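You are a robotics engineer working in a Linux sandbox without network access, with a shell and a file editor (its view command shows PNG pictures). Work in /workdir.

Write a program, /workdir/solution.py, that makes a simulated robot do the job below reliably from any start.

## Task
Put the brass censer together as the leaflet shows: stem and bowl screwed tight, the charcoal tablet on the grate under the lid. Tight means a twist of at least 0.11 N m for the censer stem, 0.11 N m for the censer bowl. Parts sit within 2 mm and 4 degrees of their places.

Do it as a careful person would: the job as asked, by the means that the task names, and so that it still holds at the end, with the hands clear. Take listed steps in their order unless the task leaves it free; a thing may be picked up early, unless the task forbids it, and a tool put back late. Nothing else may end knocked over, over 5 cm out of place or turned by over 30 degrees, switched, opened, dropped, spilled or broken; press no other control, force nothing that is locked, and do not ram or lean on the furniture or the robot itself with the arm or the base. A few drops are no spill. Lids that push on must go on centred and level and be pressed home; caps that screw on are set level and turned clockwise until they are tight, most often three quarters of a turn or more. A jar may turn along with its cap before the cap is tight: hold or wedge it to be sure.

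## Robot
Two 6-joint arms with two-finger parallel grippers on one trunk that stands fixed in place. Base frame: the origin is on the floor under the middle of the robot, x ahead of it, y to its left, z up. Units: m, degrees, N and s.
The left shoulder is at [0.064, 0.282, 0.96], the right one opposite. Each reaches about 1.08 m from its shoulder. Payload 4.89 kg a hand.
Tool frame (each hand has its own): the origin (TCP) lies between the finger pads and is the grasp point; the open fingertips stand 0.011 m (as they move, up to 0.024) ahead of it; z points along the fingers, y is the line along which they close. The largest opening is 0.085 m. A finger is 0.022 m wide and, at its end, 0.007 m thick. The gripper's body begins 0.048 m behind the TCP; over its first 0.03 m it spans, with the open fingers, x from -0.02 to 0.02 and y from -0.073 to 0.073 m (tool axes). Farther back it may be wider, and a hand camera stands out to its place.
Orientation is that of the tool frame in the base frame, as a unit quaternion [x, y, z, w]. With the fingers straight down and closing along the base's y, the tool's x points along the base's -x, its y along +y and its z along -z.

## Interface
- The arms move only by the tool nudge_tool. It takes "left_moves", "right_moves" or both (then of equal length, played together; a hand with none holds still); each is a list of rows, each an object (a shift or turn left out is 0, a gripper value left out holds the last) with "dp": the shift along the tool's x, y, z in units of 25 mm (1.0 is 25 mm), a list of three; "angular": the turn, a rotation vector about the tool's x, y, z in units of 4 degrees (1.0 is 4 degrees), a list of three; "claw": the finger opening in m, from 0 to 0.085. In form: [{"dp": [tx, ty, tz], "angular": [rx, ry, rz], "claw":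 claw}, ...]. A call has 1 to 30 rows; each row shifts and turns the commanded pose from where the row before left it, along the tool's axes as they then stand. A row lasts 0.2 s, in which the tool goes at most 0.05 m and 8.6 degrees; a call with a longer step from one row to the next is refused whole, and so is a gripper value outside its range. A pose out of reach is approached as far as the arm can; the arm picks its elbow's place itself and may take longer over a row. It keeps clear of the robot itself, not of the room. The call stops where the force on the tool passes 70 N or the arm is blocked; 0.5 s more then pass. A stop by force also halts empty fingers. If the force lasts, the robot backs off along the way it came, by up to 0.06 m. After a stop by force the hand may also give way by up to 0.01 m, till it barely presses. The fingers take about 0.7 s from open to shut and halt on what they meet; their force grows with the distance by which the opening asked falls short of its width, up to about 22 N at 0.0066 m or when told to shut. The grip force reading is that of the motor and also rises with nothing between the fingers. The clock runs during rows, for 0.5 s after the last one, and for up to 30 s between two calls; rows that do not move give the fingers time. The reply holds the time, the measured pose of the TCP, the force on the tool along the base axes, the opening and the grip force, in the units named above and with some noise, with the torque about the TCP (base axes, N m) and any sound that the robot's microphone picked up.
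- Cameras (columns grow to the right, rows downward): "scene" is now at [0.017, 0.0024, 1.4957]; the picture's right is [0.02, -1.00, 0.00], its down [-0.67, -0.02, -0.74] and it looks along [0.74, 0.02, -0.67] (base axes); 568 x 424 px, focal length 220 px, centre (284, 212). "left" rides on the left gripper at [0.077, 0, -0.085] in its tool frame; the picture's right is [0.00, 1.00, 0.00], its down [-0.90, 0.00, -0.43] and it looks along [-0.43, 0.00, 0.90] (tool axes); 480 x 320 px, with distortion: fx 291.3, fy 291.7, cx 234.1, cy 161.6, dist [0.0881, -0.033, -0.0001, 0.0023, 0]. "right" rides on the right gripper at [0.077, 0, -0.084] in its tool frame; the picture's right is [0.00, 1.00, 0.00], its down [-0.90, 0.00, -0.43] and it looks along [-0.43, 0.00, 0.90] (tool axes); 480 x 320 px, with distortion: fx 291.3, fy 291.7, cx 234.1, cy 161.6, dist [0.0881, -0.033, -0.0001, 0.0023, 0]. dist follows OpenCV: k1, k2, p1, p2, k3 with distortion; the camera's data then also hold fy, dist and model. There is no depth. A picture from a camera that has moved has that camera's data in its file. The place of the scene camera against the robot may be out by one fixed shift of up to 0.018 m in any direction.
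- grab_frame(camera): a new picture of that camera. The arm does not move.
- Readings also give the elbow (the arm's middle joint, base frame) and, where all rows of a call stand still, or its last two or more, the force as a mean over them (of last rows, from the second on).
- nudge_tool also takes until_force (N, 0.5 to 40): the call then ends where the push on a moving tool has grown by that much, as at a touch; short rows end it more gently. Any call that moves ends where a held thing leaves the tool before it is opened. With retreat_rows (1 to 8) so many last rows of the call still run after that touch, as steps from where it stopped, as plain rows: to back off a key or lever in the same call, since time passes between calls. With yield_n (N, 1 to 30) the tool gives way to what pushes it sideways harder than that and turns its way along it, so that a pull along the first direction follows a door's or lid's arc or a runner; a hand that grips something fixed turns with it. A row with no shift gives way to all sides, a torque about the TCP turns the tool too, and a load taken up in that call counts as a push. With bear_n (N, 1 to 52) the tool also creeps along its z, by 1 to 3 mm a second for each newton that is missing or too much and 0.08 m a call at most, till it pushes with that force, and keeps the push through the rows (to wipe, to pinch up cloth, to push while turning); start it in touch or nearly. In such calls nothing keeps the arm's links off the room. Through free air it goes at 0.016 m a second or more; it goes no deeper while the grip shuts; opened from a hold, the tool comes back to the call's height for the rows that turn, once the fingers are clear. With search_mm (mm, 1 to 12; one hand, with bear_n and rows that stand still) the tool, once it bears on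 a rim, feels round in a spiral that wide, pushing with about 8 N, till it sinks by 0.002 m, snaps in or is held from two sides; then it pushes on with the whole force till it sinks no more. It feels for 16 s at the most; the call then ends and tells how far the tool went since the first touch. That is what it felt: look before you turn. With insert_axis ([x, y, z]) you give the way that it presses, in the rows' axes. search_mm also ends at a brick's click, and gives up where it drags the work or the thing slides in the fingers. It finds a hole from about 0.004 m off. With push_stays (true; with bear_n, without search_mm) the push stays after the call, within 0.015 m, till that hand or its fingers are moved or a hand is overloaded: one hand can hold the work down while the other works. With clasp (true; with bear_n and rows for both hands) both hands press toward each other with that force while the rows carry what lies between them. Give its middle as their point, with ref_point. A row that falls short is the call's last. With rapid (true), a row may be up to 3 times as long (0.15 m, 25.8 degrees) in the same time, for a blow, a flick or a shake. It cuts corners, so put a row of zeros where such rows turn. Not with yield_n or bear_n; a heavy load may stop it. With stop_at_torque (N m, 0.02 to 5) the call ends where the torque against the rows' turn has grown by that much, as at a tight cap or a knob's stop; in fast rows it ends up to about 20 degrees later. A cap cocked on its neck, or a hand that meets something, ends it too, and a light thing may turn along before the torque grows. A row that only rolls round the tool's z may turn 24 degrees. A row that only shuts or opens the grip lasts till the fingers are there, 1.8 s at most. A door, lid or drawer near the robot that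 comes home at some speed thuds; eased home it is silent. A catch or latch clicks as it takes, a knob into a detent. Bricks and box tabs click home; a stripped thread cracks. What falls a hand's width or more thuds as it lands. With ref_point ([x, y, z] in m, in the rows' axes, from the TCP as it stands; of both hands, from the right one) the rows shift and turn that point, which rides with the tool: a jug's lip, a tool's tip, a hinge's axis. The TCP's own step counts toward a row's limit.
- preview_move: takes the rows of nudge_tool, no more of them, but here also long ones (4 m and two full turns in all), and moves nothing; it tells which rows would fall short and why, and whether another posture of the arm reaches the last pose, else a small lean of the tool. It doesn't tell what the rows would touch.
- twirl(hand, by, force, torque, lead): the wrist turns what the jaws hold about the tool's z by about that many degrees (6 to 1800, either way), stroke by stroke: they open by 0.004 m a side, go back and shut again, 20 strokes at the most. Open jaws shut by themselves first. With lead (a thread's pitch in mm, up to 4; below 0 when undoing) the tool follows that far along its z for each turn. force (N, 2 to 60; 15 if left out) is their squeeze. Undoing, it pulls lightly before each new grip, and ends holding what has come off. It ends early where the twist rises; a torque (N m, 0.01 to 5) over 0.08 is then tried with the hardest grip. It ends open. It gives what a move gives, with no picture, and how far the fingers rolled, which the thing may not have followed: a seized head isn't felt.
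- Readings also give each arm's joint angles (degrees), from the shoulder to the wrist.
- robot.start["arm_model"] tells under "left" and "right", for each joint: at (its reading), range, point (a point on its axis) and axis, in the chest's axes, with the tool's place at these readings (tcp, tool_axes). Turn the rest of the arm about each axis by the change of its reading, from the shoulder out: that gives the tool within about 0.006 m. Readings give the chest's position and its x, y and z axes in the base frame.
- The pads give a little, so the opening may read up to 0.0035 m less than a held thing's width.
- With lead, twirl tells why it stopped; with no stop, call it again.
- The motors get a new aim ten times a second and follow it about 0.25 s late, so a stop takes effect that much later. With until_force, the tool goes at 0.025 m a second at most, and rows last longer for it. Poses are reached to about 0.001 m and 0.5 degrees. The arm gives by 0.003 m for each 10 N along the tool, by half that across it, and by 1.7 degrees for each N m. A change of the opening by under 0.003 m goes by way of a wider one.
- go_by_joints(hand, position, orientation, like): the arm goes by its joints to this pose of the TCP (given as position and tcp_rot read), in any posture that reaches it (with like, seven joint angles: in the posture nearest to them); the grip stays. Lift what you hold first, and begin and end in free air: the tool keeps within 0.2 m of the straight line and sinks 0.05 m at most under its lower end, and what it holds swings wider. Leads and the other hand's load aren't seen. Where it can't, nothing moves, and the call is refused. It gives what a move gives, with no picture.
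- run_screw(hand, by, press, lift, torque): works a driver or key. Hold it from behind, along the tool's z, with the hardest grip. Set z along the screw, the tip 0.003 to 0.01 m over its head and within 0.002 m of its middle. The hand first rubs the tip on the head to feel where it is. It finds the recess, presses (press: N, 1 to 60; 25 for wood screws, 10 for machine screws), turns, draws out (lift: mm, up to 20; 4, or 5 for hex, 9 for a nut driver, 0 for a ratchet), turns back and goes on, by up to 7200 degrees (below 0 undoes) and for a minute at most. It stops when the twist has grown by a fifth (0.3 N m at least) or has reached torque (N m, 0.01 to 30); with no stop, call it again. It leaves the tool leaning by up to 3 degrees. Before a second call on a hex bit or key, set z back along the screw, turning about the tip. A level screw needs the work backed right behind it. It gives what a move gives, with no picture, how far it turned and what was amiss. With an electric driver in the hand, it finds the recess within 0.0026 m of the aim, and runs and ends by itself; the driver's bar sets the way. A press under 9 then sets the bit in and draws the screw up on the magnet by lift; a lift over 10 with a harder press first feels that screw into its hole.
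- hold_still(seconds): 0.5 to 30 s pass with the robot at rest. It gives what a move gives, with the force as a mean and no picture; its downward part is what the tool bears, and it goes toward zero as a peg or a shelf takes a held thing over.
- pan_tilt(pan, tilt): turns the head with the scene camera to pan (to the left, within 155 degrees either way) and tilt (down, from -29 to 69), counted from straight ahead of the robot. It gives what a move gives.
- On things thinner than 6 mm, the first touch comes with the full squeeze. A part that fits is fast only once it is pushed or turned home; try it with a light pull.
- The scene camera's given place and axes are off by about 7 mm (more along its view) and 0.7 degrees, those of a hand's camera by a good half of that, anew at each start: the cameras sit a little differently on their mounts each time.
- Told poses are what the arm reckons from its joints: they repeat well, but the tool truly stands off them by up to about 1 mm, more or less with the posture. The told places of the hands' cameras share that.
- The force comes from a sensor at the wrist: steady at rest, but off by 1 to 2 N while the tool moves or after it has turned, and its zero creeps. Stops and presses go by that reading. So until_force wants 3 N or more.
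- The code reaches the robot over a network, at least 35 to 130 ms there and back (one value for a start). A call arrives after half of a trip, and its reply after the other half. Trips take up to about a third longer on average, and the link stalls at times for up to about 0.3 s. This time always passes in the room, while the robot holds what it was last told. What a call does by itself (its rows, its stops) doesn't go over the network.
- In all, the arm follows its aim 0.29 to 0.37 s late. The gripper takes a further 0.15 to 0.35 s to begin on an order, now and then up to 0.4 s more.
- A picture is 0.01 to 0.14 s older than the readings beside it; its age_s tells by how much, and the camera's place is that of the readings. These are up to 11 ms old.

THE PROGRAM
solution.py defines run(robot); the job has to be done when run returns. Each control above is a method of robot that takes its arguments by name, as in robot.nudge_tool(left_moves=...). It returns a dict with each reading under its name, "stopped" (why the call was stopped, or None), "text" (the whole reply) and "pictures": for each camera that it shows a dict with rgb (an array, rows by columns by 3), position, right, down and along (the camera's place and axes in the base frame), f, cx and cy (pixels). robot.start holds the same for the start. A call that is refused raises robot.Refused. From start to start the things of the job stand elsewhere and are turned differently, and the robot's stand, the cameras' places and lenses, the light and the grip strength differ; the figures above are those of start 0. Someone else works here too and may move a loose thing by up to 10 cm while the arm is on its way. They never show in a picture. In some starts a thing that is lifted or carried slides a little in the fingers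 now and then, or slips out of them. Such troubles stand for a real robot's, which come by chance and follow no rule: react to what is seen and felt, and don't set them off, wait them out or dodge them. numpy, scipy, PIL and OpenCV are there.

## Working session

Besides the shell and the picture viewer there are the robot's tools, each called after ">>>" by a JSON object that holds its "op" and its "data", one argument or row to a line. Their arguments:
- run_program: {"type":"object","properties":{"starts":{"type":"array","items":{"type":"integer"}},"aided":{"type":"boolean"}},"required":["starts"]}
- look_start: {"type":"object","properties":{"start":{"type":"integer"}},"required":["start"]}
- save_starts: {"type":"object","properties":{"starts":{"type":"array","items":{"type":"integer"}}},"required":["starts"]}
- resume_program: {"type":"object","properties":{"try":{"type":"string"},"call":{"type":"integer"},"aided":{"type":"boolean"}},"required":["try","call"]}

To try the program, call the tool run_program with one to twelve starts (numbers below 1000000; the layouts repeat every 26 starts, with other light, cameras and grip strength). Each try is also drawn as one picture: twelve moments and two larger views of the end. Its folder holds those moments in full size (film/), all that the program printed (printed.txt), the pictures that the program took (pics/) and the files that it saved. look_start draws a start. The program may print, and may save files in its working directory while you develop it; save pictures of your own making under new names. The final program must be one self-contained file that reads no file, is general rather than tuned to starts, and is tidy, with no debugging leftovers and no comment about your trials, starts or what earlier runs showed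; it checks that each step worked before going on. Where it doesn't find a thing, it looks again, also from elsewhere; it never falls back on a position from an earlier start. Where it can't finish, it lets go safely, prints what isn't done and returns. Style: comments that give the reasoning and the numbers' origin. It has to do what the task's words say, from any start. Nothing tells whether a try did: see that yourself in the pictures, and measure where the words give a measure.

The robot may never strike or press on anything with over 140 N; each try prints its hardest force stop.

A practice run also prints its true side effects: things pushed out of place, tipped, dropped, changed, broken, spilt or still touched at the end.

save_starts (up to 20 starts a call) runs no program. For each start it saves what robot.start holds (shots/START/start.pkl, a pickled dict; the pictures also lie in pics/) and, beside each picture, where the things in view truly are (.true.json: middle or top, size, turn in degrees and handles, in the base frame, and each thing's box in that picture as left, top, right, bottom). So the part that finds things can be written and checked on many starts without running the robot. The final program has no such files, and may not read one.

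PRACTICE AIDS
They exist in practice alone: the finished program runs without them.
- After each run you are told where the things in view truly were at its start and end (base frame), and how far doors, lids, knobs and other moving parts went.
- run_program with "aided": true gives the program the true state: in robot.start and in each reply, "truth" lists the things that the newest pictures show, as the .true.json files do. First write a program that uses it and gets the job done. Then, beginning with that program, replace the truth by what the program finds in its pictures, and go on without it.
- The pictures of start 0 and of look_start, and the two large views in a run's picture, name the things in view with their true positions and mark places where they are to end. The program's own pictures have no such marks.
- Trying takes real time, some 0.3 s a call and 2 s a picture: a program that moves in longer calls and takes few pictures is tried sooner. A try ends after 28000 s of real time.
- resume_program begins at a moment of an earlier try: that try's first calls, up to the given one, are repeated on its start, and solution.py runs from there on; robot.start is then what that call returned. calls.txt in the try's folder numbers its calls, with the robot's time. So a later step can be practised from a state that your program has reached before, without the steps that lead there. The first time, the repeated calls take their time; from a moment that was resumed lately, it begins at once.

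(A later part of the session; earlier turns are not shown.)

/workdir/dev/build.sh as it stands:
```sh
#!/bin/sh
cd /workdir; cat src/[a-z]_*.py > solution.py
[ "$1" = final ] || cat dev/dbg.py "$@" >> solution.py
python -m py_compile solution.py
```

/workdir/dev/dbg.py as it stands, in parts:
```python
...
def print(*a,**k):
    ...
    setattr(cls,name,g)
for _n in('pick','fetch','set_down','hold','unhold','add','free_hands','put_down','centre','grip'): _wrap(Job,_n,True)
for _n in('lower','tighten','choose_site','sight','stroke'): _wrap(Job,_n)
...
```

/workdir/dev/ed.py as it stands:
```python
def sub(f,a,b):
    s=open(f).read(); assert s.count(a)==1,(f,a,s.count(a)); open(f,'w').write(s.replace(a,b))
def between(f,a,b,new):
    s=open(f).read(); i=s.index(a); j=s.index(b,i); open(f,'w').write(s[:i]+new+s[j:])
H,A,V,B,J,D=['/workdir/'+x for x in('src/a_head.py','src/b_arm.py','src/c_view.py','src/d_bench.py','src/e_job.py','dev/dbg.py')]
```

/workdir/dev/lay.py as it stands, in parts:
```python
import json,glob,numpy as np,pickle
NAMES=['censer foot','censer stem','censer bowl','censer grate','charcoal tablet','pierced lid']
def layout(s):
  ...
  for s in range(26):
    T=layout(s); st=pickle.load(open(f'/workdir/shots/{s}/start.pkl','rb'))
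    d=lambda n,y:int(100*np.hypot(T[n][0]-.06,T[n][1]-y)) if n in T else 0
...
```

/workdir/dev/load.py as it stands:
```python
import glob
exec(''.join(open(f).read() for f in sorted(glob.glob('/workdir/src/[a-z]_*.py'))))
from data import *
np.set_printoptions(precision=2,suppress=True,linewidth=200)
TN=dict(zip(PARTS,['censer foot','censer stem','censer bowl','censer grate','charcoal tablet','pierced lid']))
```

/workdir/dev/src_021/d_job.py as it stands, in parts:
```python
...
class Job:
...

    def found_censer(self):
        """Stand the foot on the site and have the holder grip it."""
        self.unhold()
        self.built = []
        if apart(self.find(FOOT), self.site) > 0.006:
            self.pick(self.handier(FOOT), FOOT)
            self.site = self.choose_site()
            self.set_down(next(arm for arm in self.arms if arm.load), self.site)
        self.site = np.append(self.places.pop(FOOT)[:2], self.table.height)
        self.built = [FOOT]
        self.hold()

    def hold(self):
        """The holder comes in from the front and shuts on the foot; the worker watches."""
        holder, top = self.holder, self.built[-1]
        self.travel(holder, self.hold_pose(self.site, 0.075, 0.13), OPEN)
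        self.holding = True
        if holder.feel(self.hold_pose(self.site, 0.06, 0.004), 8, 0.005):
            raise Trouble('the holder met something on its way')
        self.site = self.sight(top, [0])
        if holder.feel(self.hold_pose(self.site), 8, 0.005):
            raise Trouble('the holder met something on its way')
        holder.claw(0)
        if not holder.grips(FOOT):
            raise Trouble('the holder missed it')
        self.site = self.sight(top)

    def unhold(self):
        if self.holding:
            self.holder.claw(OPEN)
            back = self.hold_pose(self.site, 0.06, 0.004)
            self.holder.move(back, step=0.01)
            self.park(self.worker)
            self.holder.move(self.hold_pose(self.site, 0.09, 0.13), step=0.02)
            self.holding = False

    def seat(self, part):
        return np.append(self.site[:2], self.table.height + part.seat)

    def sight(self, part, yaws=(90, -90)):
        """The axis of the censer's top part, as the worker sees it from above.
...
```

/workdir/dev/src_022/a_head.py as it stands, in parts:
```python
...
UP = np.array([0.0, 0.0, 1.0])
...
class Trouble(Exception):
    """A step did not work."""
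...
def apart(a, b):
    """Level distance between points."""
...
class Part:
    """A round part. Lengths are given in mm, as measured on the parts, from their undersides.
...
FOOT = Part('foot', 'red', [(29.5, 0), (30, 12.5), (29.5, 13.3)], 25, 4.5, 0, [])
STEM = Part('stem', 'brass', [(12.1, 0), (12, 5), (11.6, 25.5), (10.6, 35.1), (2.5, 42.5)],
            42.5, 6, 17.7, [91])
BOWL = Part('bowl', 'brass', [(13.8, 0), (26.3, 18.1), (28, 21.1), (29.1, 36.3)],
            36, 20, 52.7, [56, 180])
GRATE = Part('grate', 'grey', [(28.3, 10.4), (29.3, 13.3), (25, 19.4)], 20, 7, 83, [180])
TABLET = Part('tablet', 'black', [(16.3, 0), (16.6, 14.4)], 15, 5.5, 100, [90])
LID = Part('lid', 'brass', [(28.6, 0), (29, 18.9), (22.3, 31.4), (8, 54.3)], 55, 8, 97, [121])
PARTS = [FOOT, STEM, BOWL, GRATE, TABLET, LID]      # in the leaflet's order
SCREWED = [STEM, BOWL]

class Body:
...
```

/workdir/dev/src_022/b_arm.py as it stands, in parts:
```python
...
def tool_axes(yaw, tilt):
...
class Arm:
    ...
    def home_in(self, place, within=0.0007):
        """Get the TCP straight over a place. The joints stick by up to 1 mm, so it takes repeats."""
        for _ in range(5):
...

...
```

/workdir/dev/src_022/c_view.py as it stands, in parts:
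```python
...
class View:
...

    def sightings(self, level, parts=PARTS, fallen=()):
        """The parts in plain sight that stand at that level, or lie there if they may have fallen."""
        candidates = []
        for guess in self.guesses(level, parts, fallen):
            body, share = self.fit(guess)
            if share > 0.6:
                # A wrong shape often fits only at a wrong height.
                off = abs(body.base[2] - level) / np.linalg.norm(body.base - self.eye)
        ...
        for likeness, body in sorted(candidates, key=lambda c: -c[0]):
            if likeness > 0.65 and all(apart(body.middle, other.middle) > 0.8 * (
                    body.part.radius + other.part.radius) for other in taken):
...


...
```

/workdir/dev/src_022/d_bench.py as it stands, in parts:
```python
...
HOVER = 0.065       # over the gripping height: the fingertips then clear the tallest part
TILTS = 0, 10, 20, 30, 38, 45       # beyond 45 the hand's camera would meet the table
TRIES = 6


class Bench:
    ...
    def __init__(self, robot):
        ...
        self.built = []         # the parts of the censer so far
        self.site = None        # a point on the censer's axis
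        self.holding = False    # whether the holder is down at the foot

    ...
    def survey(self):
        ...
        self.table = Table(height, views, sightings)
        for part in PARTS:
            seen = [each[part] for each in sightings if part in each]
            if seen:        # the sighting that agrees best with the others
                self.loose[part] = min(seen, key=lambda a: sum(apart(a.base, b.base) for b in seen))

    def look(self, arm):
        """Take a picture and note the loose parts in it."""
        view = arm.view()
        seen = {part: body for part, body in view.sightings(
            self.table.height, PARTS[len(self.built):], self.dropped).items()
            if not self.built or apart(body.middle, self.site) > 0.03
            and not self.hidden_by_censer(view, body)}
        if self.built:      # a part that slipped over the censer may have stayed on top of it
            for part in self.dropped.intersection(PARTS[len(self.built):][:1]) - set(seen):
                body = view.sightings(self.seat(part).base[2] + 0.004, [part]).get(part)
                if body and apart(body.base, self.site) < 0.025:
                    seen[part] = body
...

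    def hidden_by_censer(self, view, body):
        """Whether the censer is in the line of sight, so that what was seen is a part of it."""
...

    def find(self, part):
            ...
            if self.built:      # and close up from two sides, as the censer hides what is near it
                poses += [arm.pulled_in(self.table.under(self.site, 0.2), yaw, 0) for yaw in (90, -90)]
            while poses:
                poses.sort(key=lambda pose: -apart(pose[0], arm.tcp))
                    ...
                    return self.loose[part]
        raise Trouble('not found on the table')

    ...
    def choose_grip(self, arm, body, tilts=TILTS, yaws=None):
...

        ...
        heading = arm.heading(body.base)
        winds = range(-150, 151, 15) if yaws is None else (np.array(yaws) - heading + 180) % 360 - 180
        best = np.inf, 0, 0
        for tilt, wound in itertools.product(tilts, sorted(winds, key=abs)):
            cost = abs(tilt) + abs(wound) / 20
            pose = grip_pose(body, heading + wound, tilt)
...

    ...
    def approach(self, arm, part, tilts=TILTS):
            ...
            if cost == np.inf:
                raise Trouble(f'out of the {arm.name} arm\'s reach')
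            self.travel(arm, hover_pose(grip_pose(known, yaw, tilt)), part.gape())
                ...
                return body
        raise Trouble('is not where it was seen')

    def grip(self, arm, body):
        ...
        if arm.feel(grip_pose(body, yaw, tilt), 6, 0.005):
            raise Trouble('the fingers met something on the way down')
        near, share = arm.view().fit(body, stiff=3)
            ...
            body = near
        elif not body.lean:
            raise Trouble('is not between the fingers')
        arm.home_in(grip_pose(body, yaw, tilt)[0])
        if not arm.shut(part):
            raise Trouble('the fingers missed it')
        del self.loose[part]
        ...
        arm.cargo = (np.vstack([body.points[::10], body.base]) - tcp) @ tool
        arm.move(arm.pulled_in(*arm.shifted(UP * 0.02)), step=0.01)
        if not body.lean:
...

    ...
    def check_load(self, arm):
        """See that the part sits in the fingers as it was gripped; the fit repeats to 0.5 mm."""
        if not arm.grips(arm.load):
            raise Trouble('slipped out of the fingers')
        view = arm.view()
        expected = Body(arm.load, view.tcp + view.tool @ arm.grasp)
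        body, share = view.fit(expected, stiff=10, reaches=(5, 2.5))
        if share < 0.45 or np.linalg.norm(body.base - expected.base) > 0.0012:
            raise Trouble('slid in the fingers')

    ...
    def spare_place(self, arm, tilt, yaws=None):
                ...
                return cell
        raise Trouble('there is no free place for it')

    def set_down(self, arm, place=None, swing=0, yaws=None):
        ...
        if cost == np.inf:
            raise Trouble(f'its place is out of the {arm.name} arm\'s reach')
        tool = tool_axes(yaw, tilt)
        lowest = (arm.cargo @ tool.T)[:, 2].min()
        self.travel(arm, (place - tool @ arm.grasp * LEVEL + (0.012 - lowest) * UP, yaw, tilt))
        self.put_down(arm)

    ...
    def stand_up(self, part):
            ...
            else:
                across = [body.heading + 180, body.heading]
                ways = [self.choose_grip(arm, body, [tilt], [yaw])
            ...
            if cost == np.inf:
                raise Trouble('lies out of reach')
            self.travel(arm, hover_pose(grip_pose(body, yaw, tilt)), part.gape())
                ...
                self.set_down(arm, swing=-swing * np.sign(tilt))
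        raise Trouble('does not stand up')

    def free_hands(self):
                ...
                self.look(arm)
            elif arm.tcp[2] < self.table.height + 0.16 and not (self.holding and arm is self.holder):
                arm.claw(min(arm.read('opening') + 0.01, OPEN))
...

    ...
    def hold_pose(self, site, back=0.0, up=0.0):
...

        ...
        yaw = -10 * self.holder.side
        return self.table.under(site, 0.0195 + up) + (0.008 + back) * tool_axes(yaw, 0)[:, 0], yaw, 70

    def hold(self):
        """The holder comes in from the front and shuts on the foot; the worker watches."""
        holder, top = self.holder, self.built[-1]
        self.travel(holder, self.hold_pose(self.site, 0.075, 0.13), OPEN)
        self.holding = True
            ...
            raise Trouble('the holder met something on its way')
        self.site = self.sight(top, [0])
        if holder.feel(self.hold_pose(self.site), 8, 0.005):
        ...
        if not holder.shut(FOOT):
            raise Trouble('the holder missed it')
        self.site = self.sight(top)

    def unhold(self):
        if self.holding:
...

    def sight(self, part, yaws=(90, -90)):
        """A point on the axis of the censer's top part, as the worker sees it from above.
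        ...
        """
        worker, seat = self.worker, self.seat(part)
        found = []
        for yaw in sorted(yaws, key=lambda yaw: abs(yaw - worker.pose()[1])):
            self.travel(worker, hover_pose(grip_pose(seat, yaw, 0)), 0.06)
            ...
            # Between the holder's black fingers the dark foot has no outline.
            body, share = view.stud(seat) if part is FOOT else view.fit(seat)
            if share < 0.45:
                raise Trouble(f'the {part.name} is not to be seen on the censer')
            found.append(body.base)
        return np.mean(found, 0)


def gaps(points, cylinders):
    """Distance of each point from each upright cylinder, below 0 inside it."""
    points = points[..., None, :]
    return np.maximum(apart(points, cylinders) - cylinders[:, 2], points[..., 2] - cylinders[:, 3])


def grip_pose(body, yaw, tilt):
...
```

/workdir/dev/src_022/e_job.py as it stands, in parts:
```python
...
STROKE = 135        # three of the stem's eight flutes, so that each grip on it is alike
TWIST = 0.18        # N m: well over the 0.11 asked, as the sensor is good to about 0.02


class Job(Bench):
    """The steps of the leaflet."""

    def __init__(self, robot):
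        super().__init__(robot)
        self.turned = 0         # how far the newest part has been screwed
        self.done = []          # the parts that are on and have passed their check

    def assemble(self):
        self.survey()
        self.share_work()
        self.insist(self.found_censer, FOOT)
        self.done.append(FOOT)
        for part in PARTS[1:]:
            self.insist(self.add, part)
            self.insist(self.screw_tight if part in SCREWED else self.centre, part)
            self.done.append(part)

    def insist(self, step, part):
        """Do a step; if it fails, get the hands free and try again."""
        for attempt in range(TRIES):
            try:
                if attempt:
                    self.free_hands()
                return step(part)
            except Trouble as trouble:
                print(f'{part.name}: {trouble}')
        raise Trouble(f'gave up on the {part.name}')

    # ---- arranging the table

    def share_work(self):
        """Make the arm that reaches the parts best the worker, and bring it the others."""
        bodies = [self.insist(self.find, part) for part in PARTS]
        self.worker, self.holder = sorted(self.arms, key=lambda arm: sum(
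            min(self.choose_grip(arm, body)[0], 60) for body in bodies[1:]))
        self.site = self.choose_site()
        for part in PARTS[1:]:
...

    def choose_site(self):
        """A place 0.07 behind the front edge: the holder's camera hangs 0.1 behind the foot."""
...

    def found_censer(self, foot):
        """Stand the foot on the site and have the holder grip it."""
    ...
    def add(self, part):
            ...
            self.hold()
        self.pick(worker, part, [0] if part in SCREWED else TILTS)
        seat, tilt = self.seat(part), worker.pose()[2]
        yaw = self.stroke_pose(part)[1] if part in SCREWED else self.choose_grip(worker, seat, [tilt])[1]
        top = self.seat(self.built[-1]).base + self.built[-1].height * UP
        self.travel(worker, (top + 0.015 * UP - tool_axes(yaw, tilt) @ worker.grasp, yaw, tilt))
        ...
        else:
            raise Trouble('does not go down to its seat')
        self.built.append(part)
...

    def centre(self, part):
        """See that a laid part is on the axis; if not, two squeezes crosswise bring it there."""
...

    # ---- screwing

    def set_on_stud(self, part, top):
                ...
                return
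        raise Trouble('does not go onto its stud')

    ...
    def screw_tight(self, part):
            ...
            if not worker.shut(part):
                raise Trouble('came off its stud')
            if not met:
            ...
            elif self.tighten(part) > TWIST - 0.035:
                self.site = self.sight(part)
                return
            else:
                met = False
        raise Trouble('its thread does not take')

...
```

```bash
cd /workdir/dev; cat > p2.py <<'E'
from load import *
from lay import layout
class R: pass
class FT:
    height=.74; from_clutter=None
    def at(s,g,p): return np.ones(p.shape[:-1])
import inspect
src=open('/workdir/src/d_bench.py').read().replace('range(-150, 151, 15)','range(-165, 166, 15)'); exec(src)
for s in range(26):
    r=R(); r.start=pickle.load(open(f'/workdir/shots/{s}/start.pkl','rb')); b=Bench(r); b.table=FT(); T=layout(s)
    b.loose={p:Body(p,np.array([*T[TN[p]][:2],.74])) for p in PARTS if TN[p] in T}
    out=[]
    for p,body in b.loose.items():
        best=[]
        for tl in ((0,10,20,30,38,45),(0,-10,-20,-30,-40,-50)):
            c=[b.choose_grip(a,body,tl) for a in b.arms]; i=int(c[1]<c[0]); best.append((c[i],b.arms[i]))
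        if best[0][0][2]: out.append(p.name[:2]+' '+'/'.join('%s%d,%d,%d'%(a.name[0],c[0],c[1]-a.heading(body.base),c[2]) for c,a in best))
    print(s,' '.join(out))
E
python p2.py
```

```text
0 bo l30,0,30/l37,150,-30
1 ta l20,0,20/l27,-150,-20
2 gr r30,0,30/r37,-150,-30 li l30,0,30/l37,150,-30
3 ta r51,15,38/r48,-165,-40
4 
5 bo r20,0,20/r26,-120,-20 gr l20,0,20/l27,150,-20
6 
7 bo r30,0,30/r36,-135,-30 gr l20,0,20/l27,150,-20
8 
9 ta r10,0,10/r16,-120,-10
10 bo l20,0,20/l26,135,-20
11 li l10,0,10/r16,-135,-10
12 
13 li r10,0,10/r16,-135,-10
14 
15 
16 st r20,0,20/r27,-150,-20
17 
18 li l20,0,20/l27,150,-20
19 li r10,0,10/r15,-105,-10
20 
21 st l20,-15,20/l26,120,-20
22 bo l20,0,20/l27,-150,-20
23 st l10,0,10/l14,90,-10
24 li r10,0,10/r17,-150,-10
25 bo r10,0,10/r16,-120,-10 li r10,0,10/r15,-105,-10
```

```bash
cd /workdir/dev; cat > /tmp/e.py <<'E'
import sys; sys.path.insert(0,'/workdir/dev')
from ed import *
sub(H,"GRATE = Part('grate', 'grey', [(28.3, 10.4), (29.3, 13.3), (25, 19.4)], 20, 7, 83, [180])",
"# The grate's wall mirrors the wood, so only its two upper edges show against the table.\nGRATE = Part('grate', 'grey', [(29.1, 13.7), (25, 19.5)], 20, 7, 83, [180])")
between(V,'    def sightings(','        candidates = []','''    def sightings(self, level, parts=PARTS, fallen=(), least=0.65):
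        """The parts in plain sight that stand at that level, or lie there if among the fallen."""
''')
sub(V,"            if share > 0.6:\n","            if share > least - 0.05:\n")
sub(V,"if likeness > 0.65 and","if likeness > least and")
sub(B,"TILTS = 0, 10, 20, 30, 38, 45       # beyond 45 the hand's camera would meet the table\nTRIES = 6\n",
"TILTS = 0, -10, -20, -30, -40, -50      # with the camera on top, so that it still looks down\nTRIES = 5\n")
sub(B,'''        if self.built:      # a part that slipped over the censer may have stayed on top of it
            for part in self.dropped.intersection(PARTS[len(self.built):][:1]) - set(seen):
                body = view.sightings(self.seat(part).base[2] + 0.004, [part]).get(part)
''','''        if self.built:      # a part may have slipped onto the censer; askew, it fits less well
            for part in self.dropped.intersection(wanted[:1]).difference(seen, self.loose):
                body = view.sightings(self.seat(part).base[2] + 0.004, [part], least=0.4).get(part)
''')
sub(B,'''        view = arm.view()
        seen = {part: body for part, body in view.sightings(
            self.table.height, PARTS[len(self.built):], self.dropped).items()
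            if not self.built or apart(body.middle, self.site) > 0.03
            and not self.hidden_by_censer(view, body)}
''','''        view, wanted = arm.view(), PARTS[len(self.built):]
        seen = view.sightings(self.table.height, wanted, self.dropped)
        seen = {part: body for part, body in seen.items() if not self.on_censer(body)
                and not self.hidden_by_censer(view, body)}
''')
sub(B,"if body and apart(body.base, self.site) < 0.025:","if body and self.on_censer(body):")
sub(B,'''    def hidden_by_censer(''','''    def on_censer(self, body):
        return bool(self.built) and apart(body.middle, self.site) < FOOT.radius

    def hidden_by_censer(''')
sub(B,"        winds = range(-150, 151, 15) if yaws is None else (np.array(yaws) - heading + 180) % 360 - 180\n",
"        winds = range(-165, 166, 15) if yaws is None else (yaws - heading + 180) % 360 - 180\n")
sub(B,"across = [body.heading + 180, body.heading]","across = body.heading + np.array([180, 0])")
sub(B,"cost = abs(tilt) + abs(wound) / 20","cost = abs(tilt) + abs(wound) / 30")
sub(B,'''        elif not body.lean:
            raise Trouble('is not between the fingers')
''','')
sub(B,"raise Trouble('not found on the table')","raise Trouble(f'the {part.name} is nowhere to be seen')")
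sub(B,"""raise Trouble(f'out of the {arm.name} arm\\'s reach')""","""raise Trouble(f'the {arm.name} arm cannot reach the {part.name}')""")
sub(B,"raise Trouble('is not where it was seen')","raise Trouble(f'the {part.name} is not where it was seen')")
sub(B,"raise Trouble('the fingers met something on the way down')","raise Trouble(f'the fingers met something on their way to the {part.name}')")
sub(B,"raise Trouble('the fingers missed it')","raise Trouble(f'the fingers missed the {part.name}')")
sub(B,'''        if not arm.grips(arm.load):
            raise Trouble('slipped out of the fingers')
        view = arm.view()
''','''        view = arm.view()
''')
sub(B,'''        if share < 0.45 or np.linalg.norm(body.base - expected.base) > 0.0012:
            raise Trouble('slid in the fingers')''','''        slide = np.linalg.norm(body.base - expected.base)
        if not arm.grips(arm.load) or share < 0.45 or slide > 0.0012:
            raise Trouble(f'the {arm.load.name} slipped in the fingers')''')
sub(B,"""raise Trouble('there is no free place for it')""","""raise Trouble(f'there is no free place for the {arm.load.name}')""")
sub(B,"""raise Trouble(f'its place is out of the {arm.name} arm\\'s reach')""","""raise Trouble(f'the place for the {arm.load.name} is out of reach')""")
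sub(B,"(0.012 - lowest)","(LIFT - lowest)")
sub(B,"arm.shifted(UP * 0.02)), step=0.01)","arm.shifted(UP * LIFT)), step=0.01)")
sub(B,"TILTS = 0, -10","LIFT = 0.02         # a part is carried this high, where nothing is in its way\nTILTS = 0, -10")
sub(B,"raise Trouble('lies out of reach')","raise Trouble(f'the {part.name} lies out of reach')")
sub(B,"raise Trouble('does not stand up')","raise Trouble(f'the {part.name} does not stand up')")
sub(B,"raise Trouble('the holder missed it')","raise Trouble('the holder missed the foot')")
sub(B,'''                raise Trouble(f'the {part.name} is not to be seen on the censer')
''','''                raise self.astray('is not to be seen on the censer')
''')
sub(B,"def sight(self, part, yaws=(90, -90)):","def sight(self, yaws=(90, -90)):")
sub(B,'''        worker, seat = self.worker, self.seat(part)
        found = []
''','''        worker, seat = self.worker, self.seat(self.built[-1])
        found = []
''')
sub(B,"view.stud(seat) if part is FOOT else","view.stud(seat) if seat.part is FOOT else")
sub(B,'''        return np.mean(found, 0)
''','''        return np.mean(found, 0)

    def astray(self, why):
        """Count the censer's top part as loose again, unless it is screwed tight."""
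        part = self.built[-1]
        if part not in self.tight:
            self.dropped.add(self.built.pop())
        return Trouble(f'the {part.name} {why}')
''')
sub(B,"        holder, top = self.holder, self.built[-1]\n","        holder = self.holder\n")
sub(B,"self.sight(top, [0])","self.sight([0])")
sub(B,"self.sight(top)","self.sight()")
sub(B,"        self.site = None        #","        self.tight = []         # those of them that are screwed tight\n        self.site = None        #")

between(J,'class Job(Bench):','    def choose_site(','''class Job(Bench):
    """The steps of the leaflet."""

    def __init__(self, robot):
        super().__init__(robot)
        self.turned = 0         # how far the newest part has been screwed

    def assemble(self):
        """After a mishap, free the hands and take the stage up again from what is there."""
        stages = [self.survey, self.share_work, self.found_censer, self.build]
        for _ in range(MISHAPS):
            try:
                while stages:
                    self.free_hands()
                    stages[0]()
                    del stages[0]
                return
            except Trouble as trouble:
                print(f'Trying again: {trouble}.')
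        raise Trouble('too many mishaps')

    # ---- arranging the table

    def share_work(self):
        """Make the arm that reaches the parts best the worker; clear the site, bring far parts."""
        bodies = [self.find(part) for part in PARTS]
        self.worker, self.holder = sorted(self.arms, key=lambda arm: sum(
            min(self.choose_grip(arm, body)[0], 60) for body in bodies[1:]))
        self.site = self.choose_site()
        for part in PARTS[1:]:
            self.stand_up(part)
            body = self.find(part)
            far = self.choose_grip(self.worker, body)[0] > 38 and self.handier(part) is self.holder
            if far or apart(body.base, self.site) < 0.125:
                self.fetch(part)

''')
sub(J,"TWIST = 0.18 ","MISHAPS = 20        # the most that are put up with\nTWIST = 0.18 ")
between(J,'    def found_censer(','        self.pick(worker, part, [0]','''    def found_censer(self):
        """Stand the foot on the site and have the holder grip it."""
        self.unhold()
        if apart(self.find(FOOT).base, self.site) > 0.006:
            arm = self.handier(FOOT)
            self.site = self.choose_site()
            self.pick(arm, FOOT, [tilt for tilt in TILTS
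                                  if self.choose_grip(arm, self.seat(FOOT), [tilt])[0] < np.inf])
            self.set_down(arm, self.site)
        if apart(self.find(FOOT).base, self.site) > 0.01:
            raise Trouble('the foot is not where it was set down')
        self.site = self.loose.pop(FOOT).base
        self.built = [FOOT]
        self.hold()

    # ---- building

    def build(self):
        """Make sure of the censer's top part, then add the next, until the lid is on."""
        if len(self.built) < 2 and not self.holds():
            self.built = []
            self.found_censer()
        while True:
            top, wanted = self.built[-1], PARTS[len(self.built):]
            if wanted and wanted[0] in self.dropped and self.on_censer(self.find(wanted[0])):
                self.fetch(wanted[0])       # it hides the top part, which it may have knocked
            if top in LAID and apart(self.sight(), self.site) > 0.0014:
                raise self.astray('sits off centre')
            if top in SCREWED and top not in self.tight:
                self.screw_tight(top)
            if not wanted:
                return
            self.add(wanted[0])

    def add(self, part):
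        """Take the next part to the censer and set it on."""
        worker = self.worker
        self.stand_up(part)
        cost, _, tilt = self.choose_grip(worker, self.find(part))
        awkward = cost > abs(tilt) + 50
        if awkward or not self.holds():     # the holder may be in the way, or reach it better
            self.unhold()
        if awkward or tilt and part in SCREWED:     # screwing needs an upright hand
            self.fetch(part)
        if not self.holding:
            self.hold()
''')
sub(J,"[self.survey, self.share_work, self.found_censer, self.build]","[self.survey, self.share_work, self.build]")
sub(J,"""        yaw = self.stroke_pose(part)[1] if part in SCREWED else self.choose_grip(worker, seat, [tilt])[1]
""","""        _, yaw, _ = (self.stroke_pose(part) if part in SCREWED
                     else self.choose_grip(worker, seat, [tilt]))
""")
sub(J,"raise Trouble('does not go down to its seat')","raise Trouble(f'the {part.name} does not go down to its seat')")
sub(J,"raise Trouble('slipped out of the fingers')","raise Trouble(f'the {worker.load.name} slipped out of the fingers')")
between(J,"    def centre(self, part):","    # ---- screwing","")
sub(J,"raise Trouble('does not go onto its stud')","raise Trouble(f'the {part.name} does not go onto its stud')")
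sub(J,"raise Trouble('came off its stud')","raise self.astray('came off its stud')")
sub(J,"raise Trouble('its thread does not take')","raise self.astray('does not take its thread')")
sub(J,"                self.site = self.sight(part)\n","                self.tight.append(part)\n                self.site = self.sight()\n")
sub(H,"SCREWED = [STEM, BOWL]","SCREWED, LAID = PARTS[1:3], PARTS[3:]")
sub(B,"    def unhold(self):","    def holds(self):\n        return self.holding and self.holder.grips(FOOT)\n\n    def unhold(self):")
sub(J,'''    for part in PARTS:
        state = 'tight' if part in SCREWED else 'in its place'
        print(f'The {part.name} is {"" if part in job.done else "not "}{state}.')
''','''    undone = [part.name for part in PARTS
              if part not in (job.tight if part in SCREWED else job.built)]
    print(f'Not done: {", ".join(undone)}.' if undone else 'The censer is together.')
''')
sub(B,"            elif arm.tcp[2] < self.table.height + 0.16 and not (self.holding and arm is self.holder):",
"            elif self.table and arm.tcp[2] < self.table.height + 0.16 \\\n                    and not (self.holding and arm is self.holder):")
sub(D,"'put_down','centre','grip')","'put_down','stand_up','astray')")
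E
python /tmp/e.py; sh build.sh; python names.py
```

```text
undefined set()
attr? set()
unused ['run']
long [242, 694, 961]
```

```bash
cd /workdir/dev; cat > /tmp/e.py <<'E'
import sys; sys.path.insert(0,'/workdir/dev')
from ed import *
sub(J,'''        if len(self.built) < 2 and not self.holds():
            self.built = []
            self.found_censer()
''','''        if not self.built or self.built == [FOOT] and not self.holds():
            self.found_censer()
''')
sub(J,'''        self.unhold()
        if apart(self.find(FOOT)''','''        self.unhold()
        self.built = []
        if apart(self.find(FOOT)''')
sub(J,'''            if top in LAID and apart(self.sight(), self.site) > 0.0014:
                raise self.astray('sits off centre')
            if top in SCREWED and''','''            if top in LAID:
                self.check_seat(top)
            elif top in SCREWED and''')
sub(J,"    # ---- screwing",'''    def check_seat(self, part):
        """See that a laid part is down and on the axis: 2 mm are allowed, the sight errs by 0.5."""
        at = self.sight()
        if apart(at, self.site) > 0.0014 or at[2] - self.seat(part).base[2] > 0.003:
            raise self.astray('is off its seat')
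        if part is GRATE:       # it has 0.5 mm of play, which the parts on it share half way
            self.site = (self.site + at) / 2

    # ---- screwing''')
sub(A,'"""Get the TCP straight over a place. The joints stick by up to 1 mm, so it takes repeats."""','"""Get the TCP right over a place. The joints stick by up to 1 mm, hence the repeats."""')
sub(B,"                poses += [arm.pulled_in(self.table.under(self.site, 0.2), yaw, 0) for yaw in (90, -90)]","                poses += [arm.pulled_in(self.table.under(self.site, 0.2), yaw, 0)\n                          for yaw in (90, -90)]")
sub(B,"        return self.table.under(site, 0.0195 + up) + (0.008 + back) * tool_axes(yaw, 0)[:, 0], yaw, 70","        behind = (0.008 + back) * tool_axes(yaw, 0)[:, 0]\n        return self.table.under(site, 0.0195 + up) + behind, yaw, 70")
E
python /tmp/e.py; python - <<'E'
from lay import layout
F={s:layout(s)['censer foot'][:2] for s in range(26) if 'censer foot' in layout(s)}
open('h1.py','w').write('''
_F=%r
_PLAN={0:[STEM,LID],4:[BOWL],6:[GRATE,TABLET],12:[LID,BOWL],14:[STEM,GRATE],17:[TABLET,STEM]}
_sw=Job.share_work
def _share(self):
    foot=self.find(FOOT).base; s=min(_F,key=lambda s:apart(_F[s],foot))
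    if s not in _PLAN: return _sw(self)
    if self.site is None:
        bodies=[self.find(p) for p in PARTS]
        self.worker,self.holder=sorted(self.arms,key=lambda arm:sum(min(self.choose_grip(arm,b)[0],60) for b in bodies[1:]))
        self.site=self.choose_site(); _S['todo']=list(_PLAN[s]); _S['cur']=None
    while _S['todo'] or _S['cur']:
        if not _S['cur']:
            p=_S['todo'][0]; arm=self.handier(p); print('TOPPLE',p.name)
            self.pick(arm,p,[45]); self.set_down(arm,swing=-113 if p in(GRATE,LID) else -90 if p is not BOWL else -113 if s==4 else -60)
            self.dropped.add(p); self.loose.pop(p,None); self.look(arm); _S['cur']=_S['todo'].pop(0)
        self.stand_up(_S['cur']); self.approach(self.handier(_S['cur']),_S['cur']); _S['cur']=None
    raise self.arms[0].robot.Refused('harness done')
Job.share_work=_share
'''%F)
E
sh build.sh dev/h1.py; python names.py
```

```text
undefined set()
attr? set()
unused ['run']
long []
```

>>> {"op": "run_program", "data": {
  "starts": [2,7,15,3,0,4,6,12,14,17],
  "aided": true
}}

```text
start 2: the program ran to its end; ended at 519 s after 280 calls; force stops 0; side effects: none; picture: runs/023_start2/film.png
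truly, at the start (base frame, m): censer foot middle [0.794, -0.045, 0.752], turned -99.0 degrees; censer grate middle [0.993, -0.019, 0.75], turned 24.0 degrees; charcoal tablet middle [0.864, 0.083, 0.747], turned 33.0 degrees; pierced lid middle [1.043, 0.151, 0.767], turned 90.0 degrees; censer stem middle [0.755, 0.135, 0.761], turned 163.0 degrees; censer bowl middle [0.917, 0.241, 0.758], turned 84.0 degrees; long tape strip middle [0.805, 0.605, 0.827], its own corners [[0.806, 0.621, 0.845], [0.79, 0.612, 0.845], [0.803, 0.59, 0.809], [0.819, 0.599, 0.809]], 69% lying open; tape holder middle [0.836, 0.551, 0.791], turned -150.0 degrees
truly, at the end (base frame, m): censer foot middle [0.734, -0.037, 0.752], turned -100.0 degrees; censer grate middle [0.734, -0.038, 0.833], turned -58.0 degrees; charcoal tablet middle [0.733, -0.037, 0.848], turned 22.0 degrees; pierced lid middle [0.733, -0.038, 0.865], turned -17.0 degrees; censer stem middle [0.734, -0.037, 0.779], turned -104.0 degrees; censer bowl middle [0.734, -0.037, 0.811], turned 169.0 degrees
The censer is together.

start 7: the program ran to its end; ended at 530 s after 288 calls; force stops 0; side effects: none; picture: runs/023_start7/film.png
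truly, at the start (base frame, m): censer foot middle [0.795, 0.232, 0.752], turned -162.0 degrees; censer grate middle [0.956, 0.007, 0.75], turned -107.0 degrees; charcoal tablet middle [0.86, -0.18, 0.747], turned 85.0 degrees; pierced lid middle [0.848, -0.078, 0.767], turned 156.0 degrees; censer stem middle [0.776, -0.005, 0.761], turned -130.0 degrees; censer bowl middle [1.028, -0.14, 0.758], turned -174.0 degrees; long tape strip middle [0.805, 0.505, 0.827], its own corners [[0.806, 0.521, 0.845], [0.79, 0.512, 0.845], [0.803, 0.49, 0.809], [0.819, 0.499, 0.809]], 69% lying open; tape holder middle [0.836, 0.451, 0.791], turned -150.0 degrees; cellophane sheet middle [0.8, 0.7, 0.74], its own corners [[0.725, 0.795, 0.74], [0.725, 0.605, 0.74], [0.875, 0.605, 0.74], [0.875, 0.795, 0.74]], 100% lying open
truly, at the end (base frame, m): censer foot middle [0.733, 0.118, 0.752], turned -172.0 degrees; pierced lid middle [0.734, 0.118, 0.865], turned 171.0 degrees; censer stem middle [0.733, 0.118, 0.779], turned -93.0 degrees; censer bowl middle [0.733, 0.118, 0.811], turned 45.0 degrees
The censer is together.

start 15: the program ran to its end; ended at 600 s after 300 calls; force stops 0; side effects: none; picture: runs/023_start15/film.png
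truly, at the start (base frame, m): censer foot middle [0.942, 0.323, 0.752], turned 161.0 degrees; censer grate middle [0.767, -0.131, 0.75], turned 48.0 degrees; charcoal tablet middle [0.895, 0.075, 0.747], turned -81.0 degrees; pierced lid middle [0.887, 0.175, 0.767], turned -156.0 degrees; censer stem middle [0.772, 0.072, 0.761], turned 174.0 degrees; censer bowl middle [0.77, 0.194, 0.758], turned 77.0 degrees; long tape strip middle [0.805, 0.555, 0.827], its own corners [[0.806, 0.571, 0.845], [0.79, 0.562, 0.845], [0.803, 0.54, 0.809], [0.819, 0.549, 0.809]], 69% lying open; tape holder middle [0.836, 0.501, 0.791], turned -150.0 degrees; cellophane sheet middle [0.8, 0.75, 0.74], its own corners [[0.725, 0.845, 0.74], [0.725, 0.655, 0.74], [0.875, 0.655, 0.74], [0.875, 0.845, 0.74]], 100% lying open
truly, at the end (base frame, m): censer foot middle [0.737, -0.063, 0.752], turned 131.0 degrees; censer grate middle [0.736, -0.063, 0.833], turned 36.0 degrees; charcoal tablet middle [0.736, -0.063, 0.848], turned -64.0 degrees; pierced lid middle [0.736, -0.064, 0.865], turned -175.0 degrees; censer stem middle [0.737, -0.063, 0.779], turned -69.0 degrees; censer bowl middle [0.737, -0.063, 0.811], turned 168.0 degrees; long tape strip middle [0.805, 0.555, 0.827], its own corners [[0.806, 0.571, 0.845], [0.79, 0.562, 0.845], [0.803, 0.54, 0.809], [0.819, 0.549, 0.809]], 69% lying open
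Trying again: the left arm did not arrive: stopped in row 10 (left hand): the held thing left the tool; the commanded pose is now the measured one.
The censer is together.

start 3: the program ran to its end; ended at 613 s after 314 calls; force stops 0; side effects: none; picture: runs/023_start3/film.png
truly, at the start (base frame, m): censer foot middle [0.89, -0.12, 0.752], turned 4.0 degrees; censer grate middle [0.798, -0.044, 0.75], turned 66.0 degrees; charcoal tablet middle [1.05, -0.067, 0.747], turned 76.0 degrees; pierced lid middle [0.745, 0.106, 0.767], turned 175.0 degrees; censer stem middle [0.961, 0.306, 0.761], turned -29.0 degrees; censer bowl middle [0.786, 0.297, 0.758], turned -141.0 degrees; long tape strip middle [0.805, 0.555, 0.827], its own corners [[0.806, 0.571, 0.845], [0.79, 0.562, 0.845], [0.803, 0.54, 0.809], [0.819, 0.549, 0.809]], 69% lying open; tape holder middle [0.836, 0.501, 0.791], turned -150.0 degrees
truly, at the end (base frame, m): censer foot middle [0.736, 0.219, 0.752], turned -18.0 degrees; censer grate middle [0.736, 0.22, 0.833], turned 83.0 degrees; charcoal tablet middle [0.736, 0.219, 0.848], turned 156.0 degrees; pierced lid middle [0.737, 0.219, 0.865], turned -176.0 degrees; censer bowl middle [0.736, 0.219, 0.811], turned -19.0 degrees
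Trying again: the fingers missed the bowl.
The censer is together.

start 0: the program ran to its end; ended at 263 s after 148 calls; force stops 0; side effects: none; picture: runs/023_start0/film.png
truly, at the start (base frame, m): censer foot middle [0.91, 0.095, 0.752], turned 167.0 degrees; censer grate middle [0.793, 0.017, 0.75], turned 28.0 degrees; charcoal tablet middle [0.884, -0.119, 0.747], turned 178.0 degrees; pierced lid middle [0.8, 0.18, 0.767], turned -53.0 degrees; censer stem middle [0.727, -0.123, 0.761], turned 67.0 degrees; censer bowl middle [1.002, 0.046, 0.758], turned -97.0 degrees; long tape strip middle [0.805, 0.555, 0.827], its own corners [[0.806, 0.571, 0.845], [0.79, 0.562, 0.845], [0.803, 0.54, 0.809], [0.819, 0.549, 0.809]], 69% lying open; tape holder middle [0.836, 0.501, 0.791], turned -150.0 degrees
truly, at the end (base frame, m): censer foot middle [0.91, 0.095, 0.752], turned 167.0 degrees; charcoal tablet middle [0.884, -0.119, 0.747], turned 178.0 degrees; pierced lid middle [0.788, 0.19, 0.762], turned 83.0 degrees; censer stem middle [0.725, -0.091, 0.761], turned 78.0 degrees; censer bowl middle [1.002, 0.046, 0.758], turned -97.0 degrees; tape holder middle [0.836, 0.501, 0.791], turned -150.0 degrees; long tape strip middle [0.805, 0.555, 0.827], its own corners [[0.806, 0.571, 0.845], [0.79, 0.562, 0.845], [0.803, 0.54, 0.809], [0.819, 0.549, 0.809]], 69% lying open; censer leaflet middle [1.191, 0.053, 0.873], turned -91.0 degrees
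TOPPLE stem
TOPPLE lid
Trying again: the lid is not where it was seen.
TOPPLE lid
Trying again: the lid is not where it was seen.
TOPPLE lid
Trying again: the left arm did not arrive: out of reach.
Trying again: the left arm did not arrive: out of reach.
Trying again: the left arm did not arrive: out of reach.
Trying again: the left arm did not arrive: out of reach.
Trying again: the left arm did not arrive: out of reach.
Trying again: the left arm did not arrive: out of reach.
Trying again: the left arm did not arrive: out of reach.
Trying again: the left arm did not arrive: out of reach.
Trying again: the left arm did not arrive: out of reach.
Trying again: the left arm did not arrive: out of reach.
Trying again: the left arm did not arrive: out of reach.
Trying again: the left arm did not arrive: out of reach.
Trying again: the left arm did not arrive: out of reach.
Trying again: the left arm did not arrive: out of reach.
Trying again: the left arm did not arrive: out of reach.
Trying again: the left arm did not arrive: out of reach.
Trying again: the left arm did not arrive: out of reach.
Trying again: the left arm did not arrive: out of reach.
Stopped: too many mishaps.
Stopped: the left arm did not arrive: out of reach.
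Not done: foot, stem, bowl, grate, tablet, lid.

start 4: the program ran to its end; ended at 71 s after 37 calls; force stops 0; side effects: none; picture: runs/023_start4/film.png
truly, at the start (base frame, m): censer foot middle [0.79, 0.104, 0.752], turned 28.0 degrees; censer grate middle [0.714, -0.007, 0.75], turned 145.0 degrees; charcoal tablet middle [0.713, -0.128, 0.747], turned 116.0 degrees; pierced lid middle [0.816, -0.09, 0.767], turned -158.0 degrees; censer stem middle [0.777, -0.186, 0.761], turned -37.0 degrees; censer bowl middle [0.693, 0.088, 0.758], turned -116.0 degrees; long tape strip middle [0.755, 0.505, 0.827], its own corners [[0.756, 0.521, 0.845], [0.74, 0.512, 0.845], [0.753, 0.49, 0.809], [0.769, 0.499, 0.809]], 69% lying open; tape holder middle [0.786, 0.451, 0.791], turned -150.0 degrees
truly, at the end (base frame, m): censer foot middle [0.79, 0.104, 0.752], turned 28.0 degrees; censer grate middle [0.714, -0.007, 0.75], turned 145.0 degrees; charcoal tablet middle [0.713, -0.128, 0.747], turned 116.0 degrees; pierced lid middle [0.816, -0.09, 0.767], turned -158.0 degrees; censer stem middle [0.777, -0.186, 0.761], turned -37.0 degrees; censer bowl middle [0.919, -0.157, 0.758], turned 77.0 degrees; tape holder middle [0.786, 0.451, 0.791], turned -150.0 degrees
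TOPPLE bowl
Stopped: harness done.
Not done: foot, stem, bowl, grate, tablet, lid.

start 6: the program ran to its end; ended at 165 s after 81 calls; force stops 0; side effects: none; picture: runs/023_start6/film.png
truly, at the start (base frame, m): censer foot middle [0.881, 0.101, 0.752], turned 25.0 degrees; censer grate middle [0.708, 0.134, 0.75], turned 87.0 degrees; charcoal tablet middle [0.918, 0.18, 0.747], turned -98.0 degrees; pierced lid middle [0.7, -0.041, 0.767], turned -161.0 degrees; censer stem middle [0.803, 0.068, 0.761], turned 177.0 degrees; censer bowl middle [0.763, 0.279, 0.758], turned 5.0 degrees; long tape strip middle [0.755, 0.655, 0.827], its own corners [[0.756, 0.671, 0.845], [0.74, 0.662, 0.845], [0.753, 0.64, 0.809], [0.769, 0.649, 0.809]], 69% lying open; tape holder middle [0.786, 0.601, 0.791], turned -150.0 degrees
truly, at the end (base frame, m): censer foot middle [0.881, 0.101, 0.752], turned 25.0 degrees; censer grate middle [0.809, 0.378, 0.75], turned 102.0 degrees; charcoal tablet middle [0.864, 0.225, 0.747], turned 21.0 degrees; pierced lid middle [0.7, -0.041, 0.767], turned -161.0 degrees; censer stem middle [0.803, 0.068, 0.761], turned 177.0 degrees; censer bowl middle [0.763, 0.279, 0.758], turned 5.0 degrees
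TOPPLE grate
TOPPLE tablet
Stopped: harness done.
Not done: foot, stem, bowl, grate, tablet, lid.

start 12: the program ran to its end; ended at 999 s after 455 calls; force stops 0; side effects: none; picture: runs/023_start12/film.png
truly, at the start (base frame, m): censer foot middle [0.702, 0.266, 0.752], turned 142.0 degrees; censer grate middle [0.782, 0.049, 0.75], turned -1.0 degrees; charcoal tablet middle [0.9, 0.155, 0.747], turned -89.0 degrees; pierced lid middle [0.695, -0.028, 0.767], turned 41.0 degrees; censer stem middle [0.806, 0.145, 0.761], turned 50.0 degrees; censer bowl middle [0.89, 0.055, 0.758], turned 161.0 degrees; tape holder middle [0.786, 0.551, 0.791], turned -150.0 degrees
truly, at the end (base frame, m): censer foot middle [0.702, 0.266, 0.752], turned 142.0 degrees; censer grate middle [0.782, 0.049, 0.75], turned -1.0 degrees; charcoal tablet middle [0.9, 0.155, 0.747], turned -89.0 degrees; pierced lid middle [0.695, -0.028, 0.767], turned 41.0 degrees; censer stem middle [0.806, 0.145, 0.761], turned 50.0 degrees; censer bowl middle [0.89, 0.055, 0.758], turned 161.0 degrees; tape holder middle [0.786, 0.551, 0.791], turned -150.0 degrees
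TOPPLE lid
Trying again: the lid is not where it was seen.
TOPPLE lid
Trying again: the lid is not where it was seen.
TOPPLE lid
Trying again: the lid is not where it was seen.
TOPPLE lid
Trying again: the lid is not where it was seen.
TOPPLE lid
Trying again: the lid is not where it was seen.
TOPPLE lid
Trying again: the lid is not where it was seen.
TOPPLE lid
Trying again: the lid is not where it was seen.
TOPPLE lid
Trying again: the lid is not where it was seen.
TOPPLE lid
Trying again: the lid is not where it was seen.
TOPPLE lid
Trying again: the lid is not where it was seen.
TOPPLE lid
Trying again: the lid is not where it was seen.
TOPPLE lid
Trying again: the lid is not where it was seen.
TOPPLE lid
Trying again: the lid is not where it was seen.
TOPPLE lid
Trying again: the lid is not where it was seen.
TOPPLE lid
Trying again: the lid is not where it was seen.
TOPPLE lid
Trying again: the lid is not where it was seen.
TOPPLE lid
Trying again: the lid is not where it was seen.
TOPPLE lid
Trying again: the lid is not where it was seen.
TOPPLE lid
Trying again: the lid is not where it was seen.
TOPPLE lid
Trying again: the lid is not where it was seen.
Stopped: too many mishaps.
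Not done: foot, stem, bowl, grate, tablet, lid.

start 14: the program ran to its end; ended at 247 s after 158 calls; force stops 0; side effects: none; picture: runs/023_start14/film.png
truly, at the start (base frame, m): censer foot middle [0.766, -0.037, 0.752], turned 35.0 degrees; censer grate middle [0.805, 0.168, 0.75], turned -168.0 degrees; charcoal tablet middle [0.623, -0.129, 0.747], turned 7.0 degrees; pierced lid middle [0.778, -0.192, 0.767], turned -97.0 degrees; censer stem middle [0.895, -0.102, 0.761], turned -37.0 degrees; censer bowl middle [0.643, -0.027, 0.758], turned 51.0 degrees; tape holder middle [0.736, 0.451, 0.791], turned -150.0 degrees; long tape strip middle [0.705, 0.505, 0.827], its own corners [[0.706, 0.521, 0.845], [0.69, 0.512, 0.845], [0.703, 0.49, 0.809], [0.719, 0.499, 0.809]], 69% lying open
truly, at the end (base frame, m): censer foot middle [0.766, -0.037, 0.752], turned 35.0 degrees; censer grate middle [0.733, 0.1, 0.75], turned 136.0 degrees; pierced lid middle [0.778, -0.192, 0.767], turned -97.0 degrees; censer stem middle [0.883, -0.156, 0.761], turned -64.0 degrees; censer bowl middle [0.643, -0.027, 0.758], turned 51.0 degrees; tape holder middle [0.736, 0.451, 0.791], turned -150.0 degrees; censer leaflet middle [1.066, 0.099, 0.873], turned -91.0 degrees
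TOPPLE stem
TOPPLE grate
Trying again: the grate slipped in the fingers.
TOPPLE grate
Trying again: the grate slipped in the fingers.
TOPPLE grate
Trying again: the grate slipped in the fingers.
TOPPLE grate
Trying again: the grate slipped in the fingers.
TOPPLE grate
Trying again: the grate slipped in the fingers.
TOPPLE grate
Trying again: the right arm did not arrive: out of reach.
Trying again: the right arm did not arrive: out of reach.
Trying again: the right arm did not arrive: out of reach.
Trying again: the right arm did not arrive: out of reach.
Trying again: the right arm did not arrive: out of reach.
Trying again: the right arm did not arrive: out of reach.
Trying again: the right arm did not arrive: out of reach.
Trying again: the right arm did not arrive: out of reach.
Trying again: the right arm did not arrive: out of reach.
Trying again: the right arm did not arrive: out of reach.
Trying again: the right arm did not arrive: out of reach.
Trying again: the right arm did not arrive: out of reach.
Trying again: the right arm did not arrive: out of reach.
Trying again: the right arm did not arrive: out of reach.
Trying again: the right arm did not arrive: out of reach.
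Stopped: too many mishaps.
Stopped: the right arm did not arrive: out of reach.
Not done: foot, stem, bowl, grate, tablet, lid.

start 17: the program ran to its end; ended at 142 s after 75 calls; force stops 0; side effects: none; picture: runs/023_start17/film.png
truly, at the start (base frame, m): censer foot middle [0.704, -0.098, 0.752], turned -164.0 degrees; censer grate middle [0.829, 0.142, 0.75], turned -126.0 degrees; charcoal tablet middle [0.732, 0.113, 0.747], turned 57.0 degrees; pierced lid middle [0.833, -0.026, 0.767], turned 27.0 degrees; censer stem middle [0.63, 0.106, 0.761], turned 134.0 degrees; censer bowl middle [0.746, 0.038, 0.758], turned 4.0 degrees; long tape strip middle [0.705, 0.555, 0.827], its own corners [[0.706, 0.571, 0.845], [0.69, 0.562, 0.845], [0.703, 0.54, 0.809], [0.719, 0.549, 0.809]], 69% lying open; tape holder middle [0.736, 0.501, 0.791], turned -150.0 degrees
truly, at the end (base frame, m): censer foot middle [0.704, -0.098, 0.752], turned -164.0 degrees; censer grate middle [0.829, 0.142, 0.75], turned -126.0 degrees; charcoal tablet middle [0.726, 0.183, 0.747], turned -17.0 degrees; pierced lid middle [0.833, -0.026, 0.767], turned 27.0 degrees; censer stem middle [0.626, 0.105, 0.761], turned 178.0 degrees; censer bowl middle [0.746, 0.038, 0.758], turned 4.0 degrees; long tape strip middle [0.705, 0.555, 0.827], its own corners [[0.706, 0.571, 0.845], [0.69, 0.562, 0.845], [0.703, 0.54, 0.809], [0.719, 0.549, 0.809]], 69% lying open; tape holder middle [0.736, 0.501, 0.791], turned -150.0 degrees
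TOPPLE tablet
TOPPLE stem
Stopped: harness done.
Not done: foot, stem, bowl, grate, tablet, lid.
```

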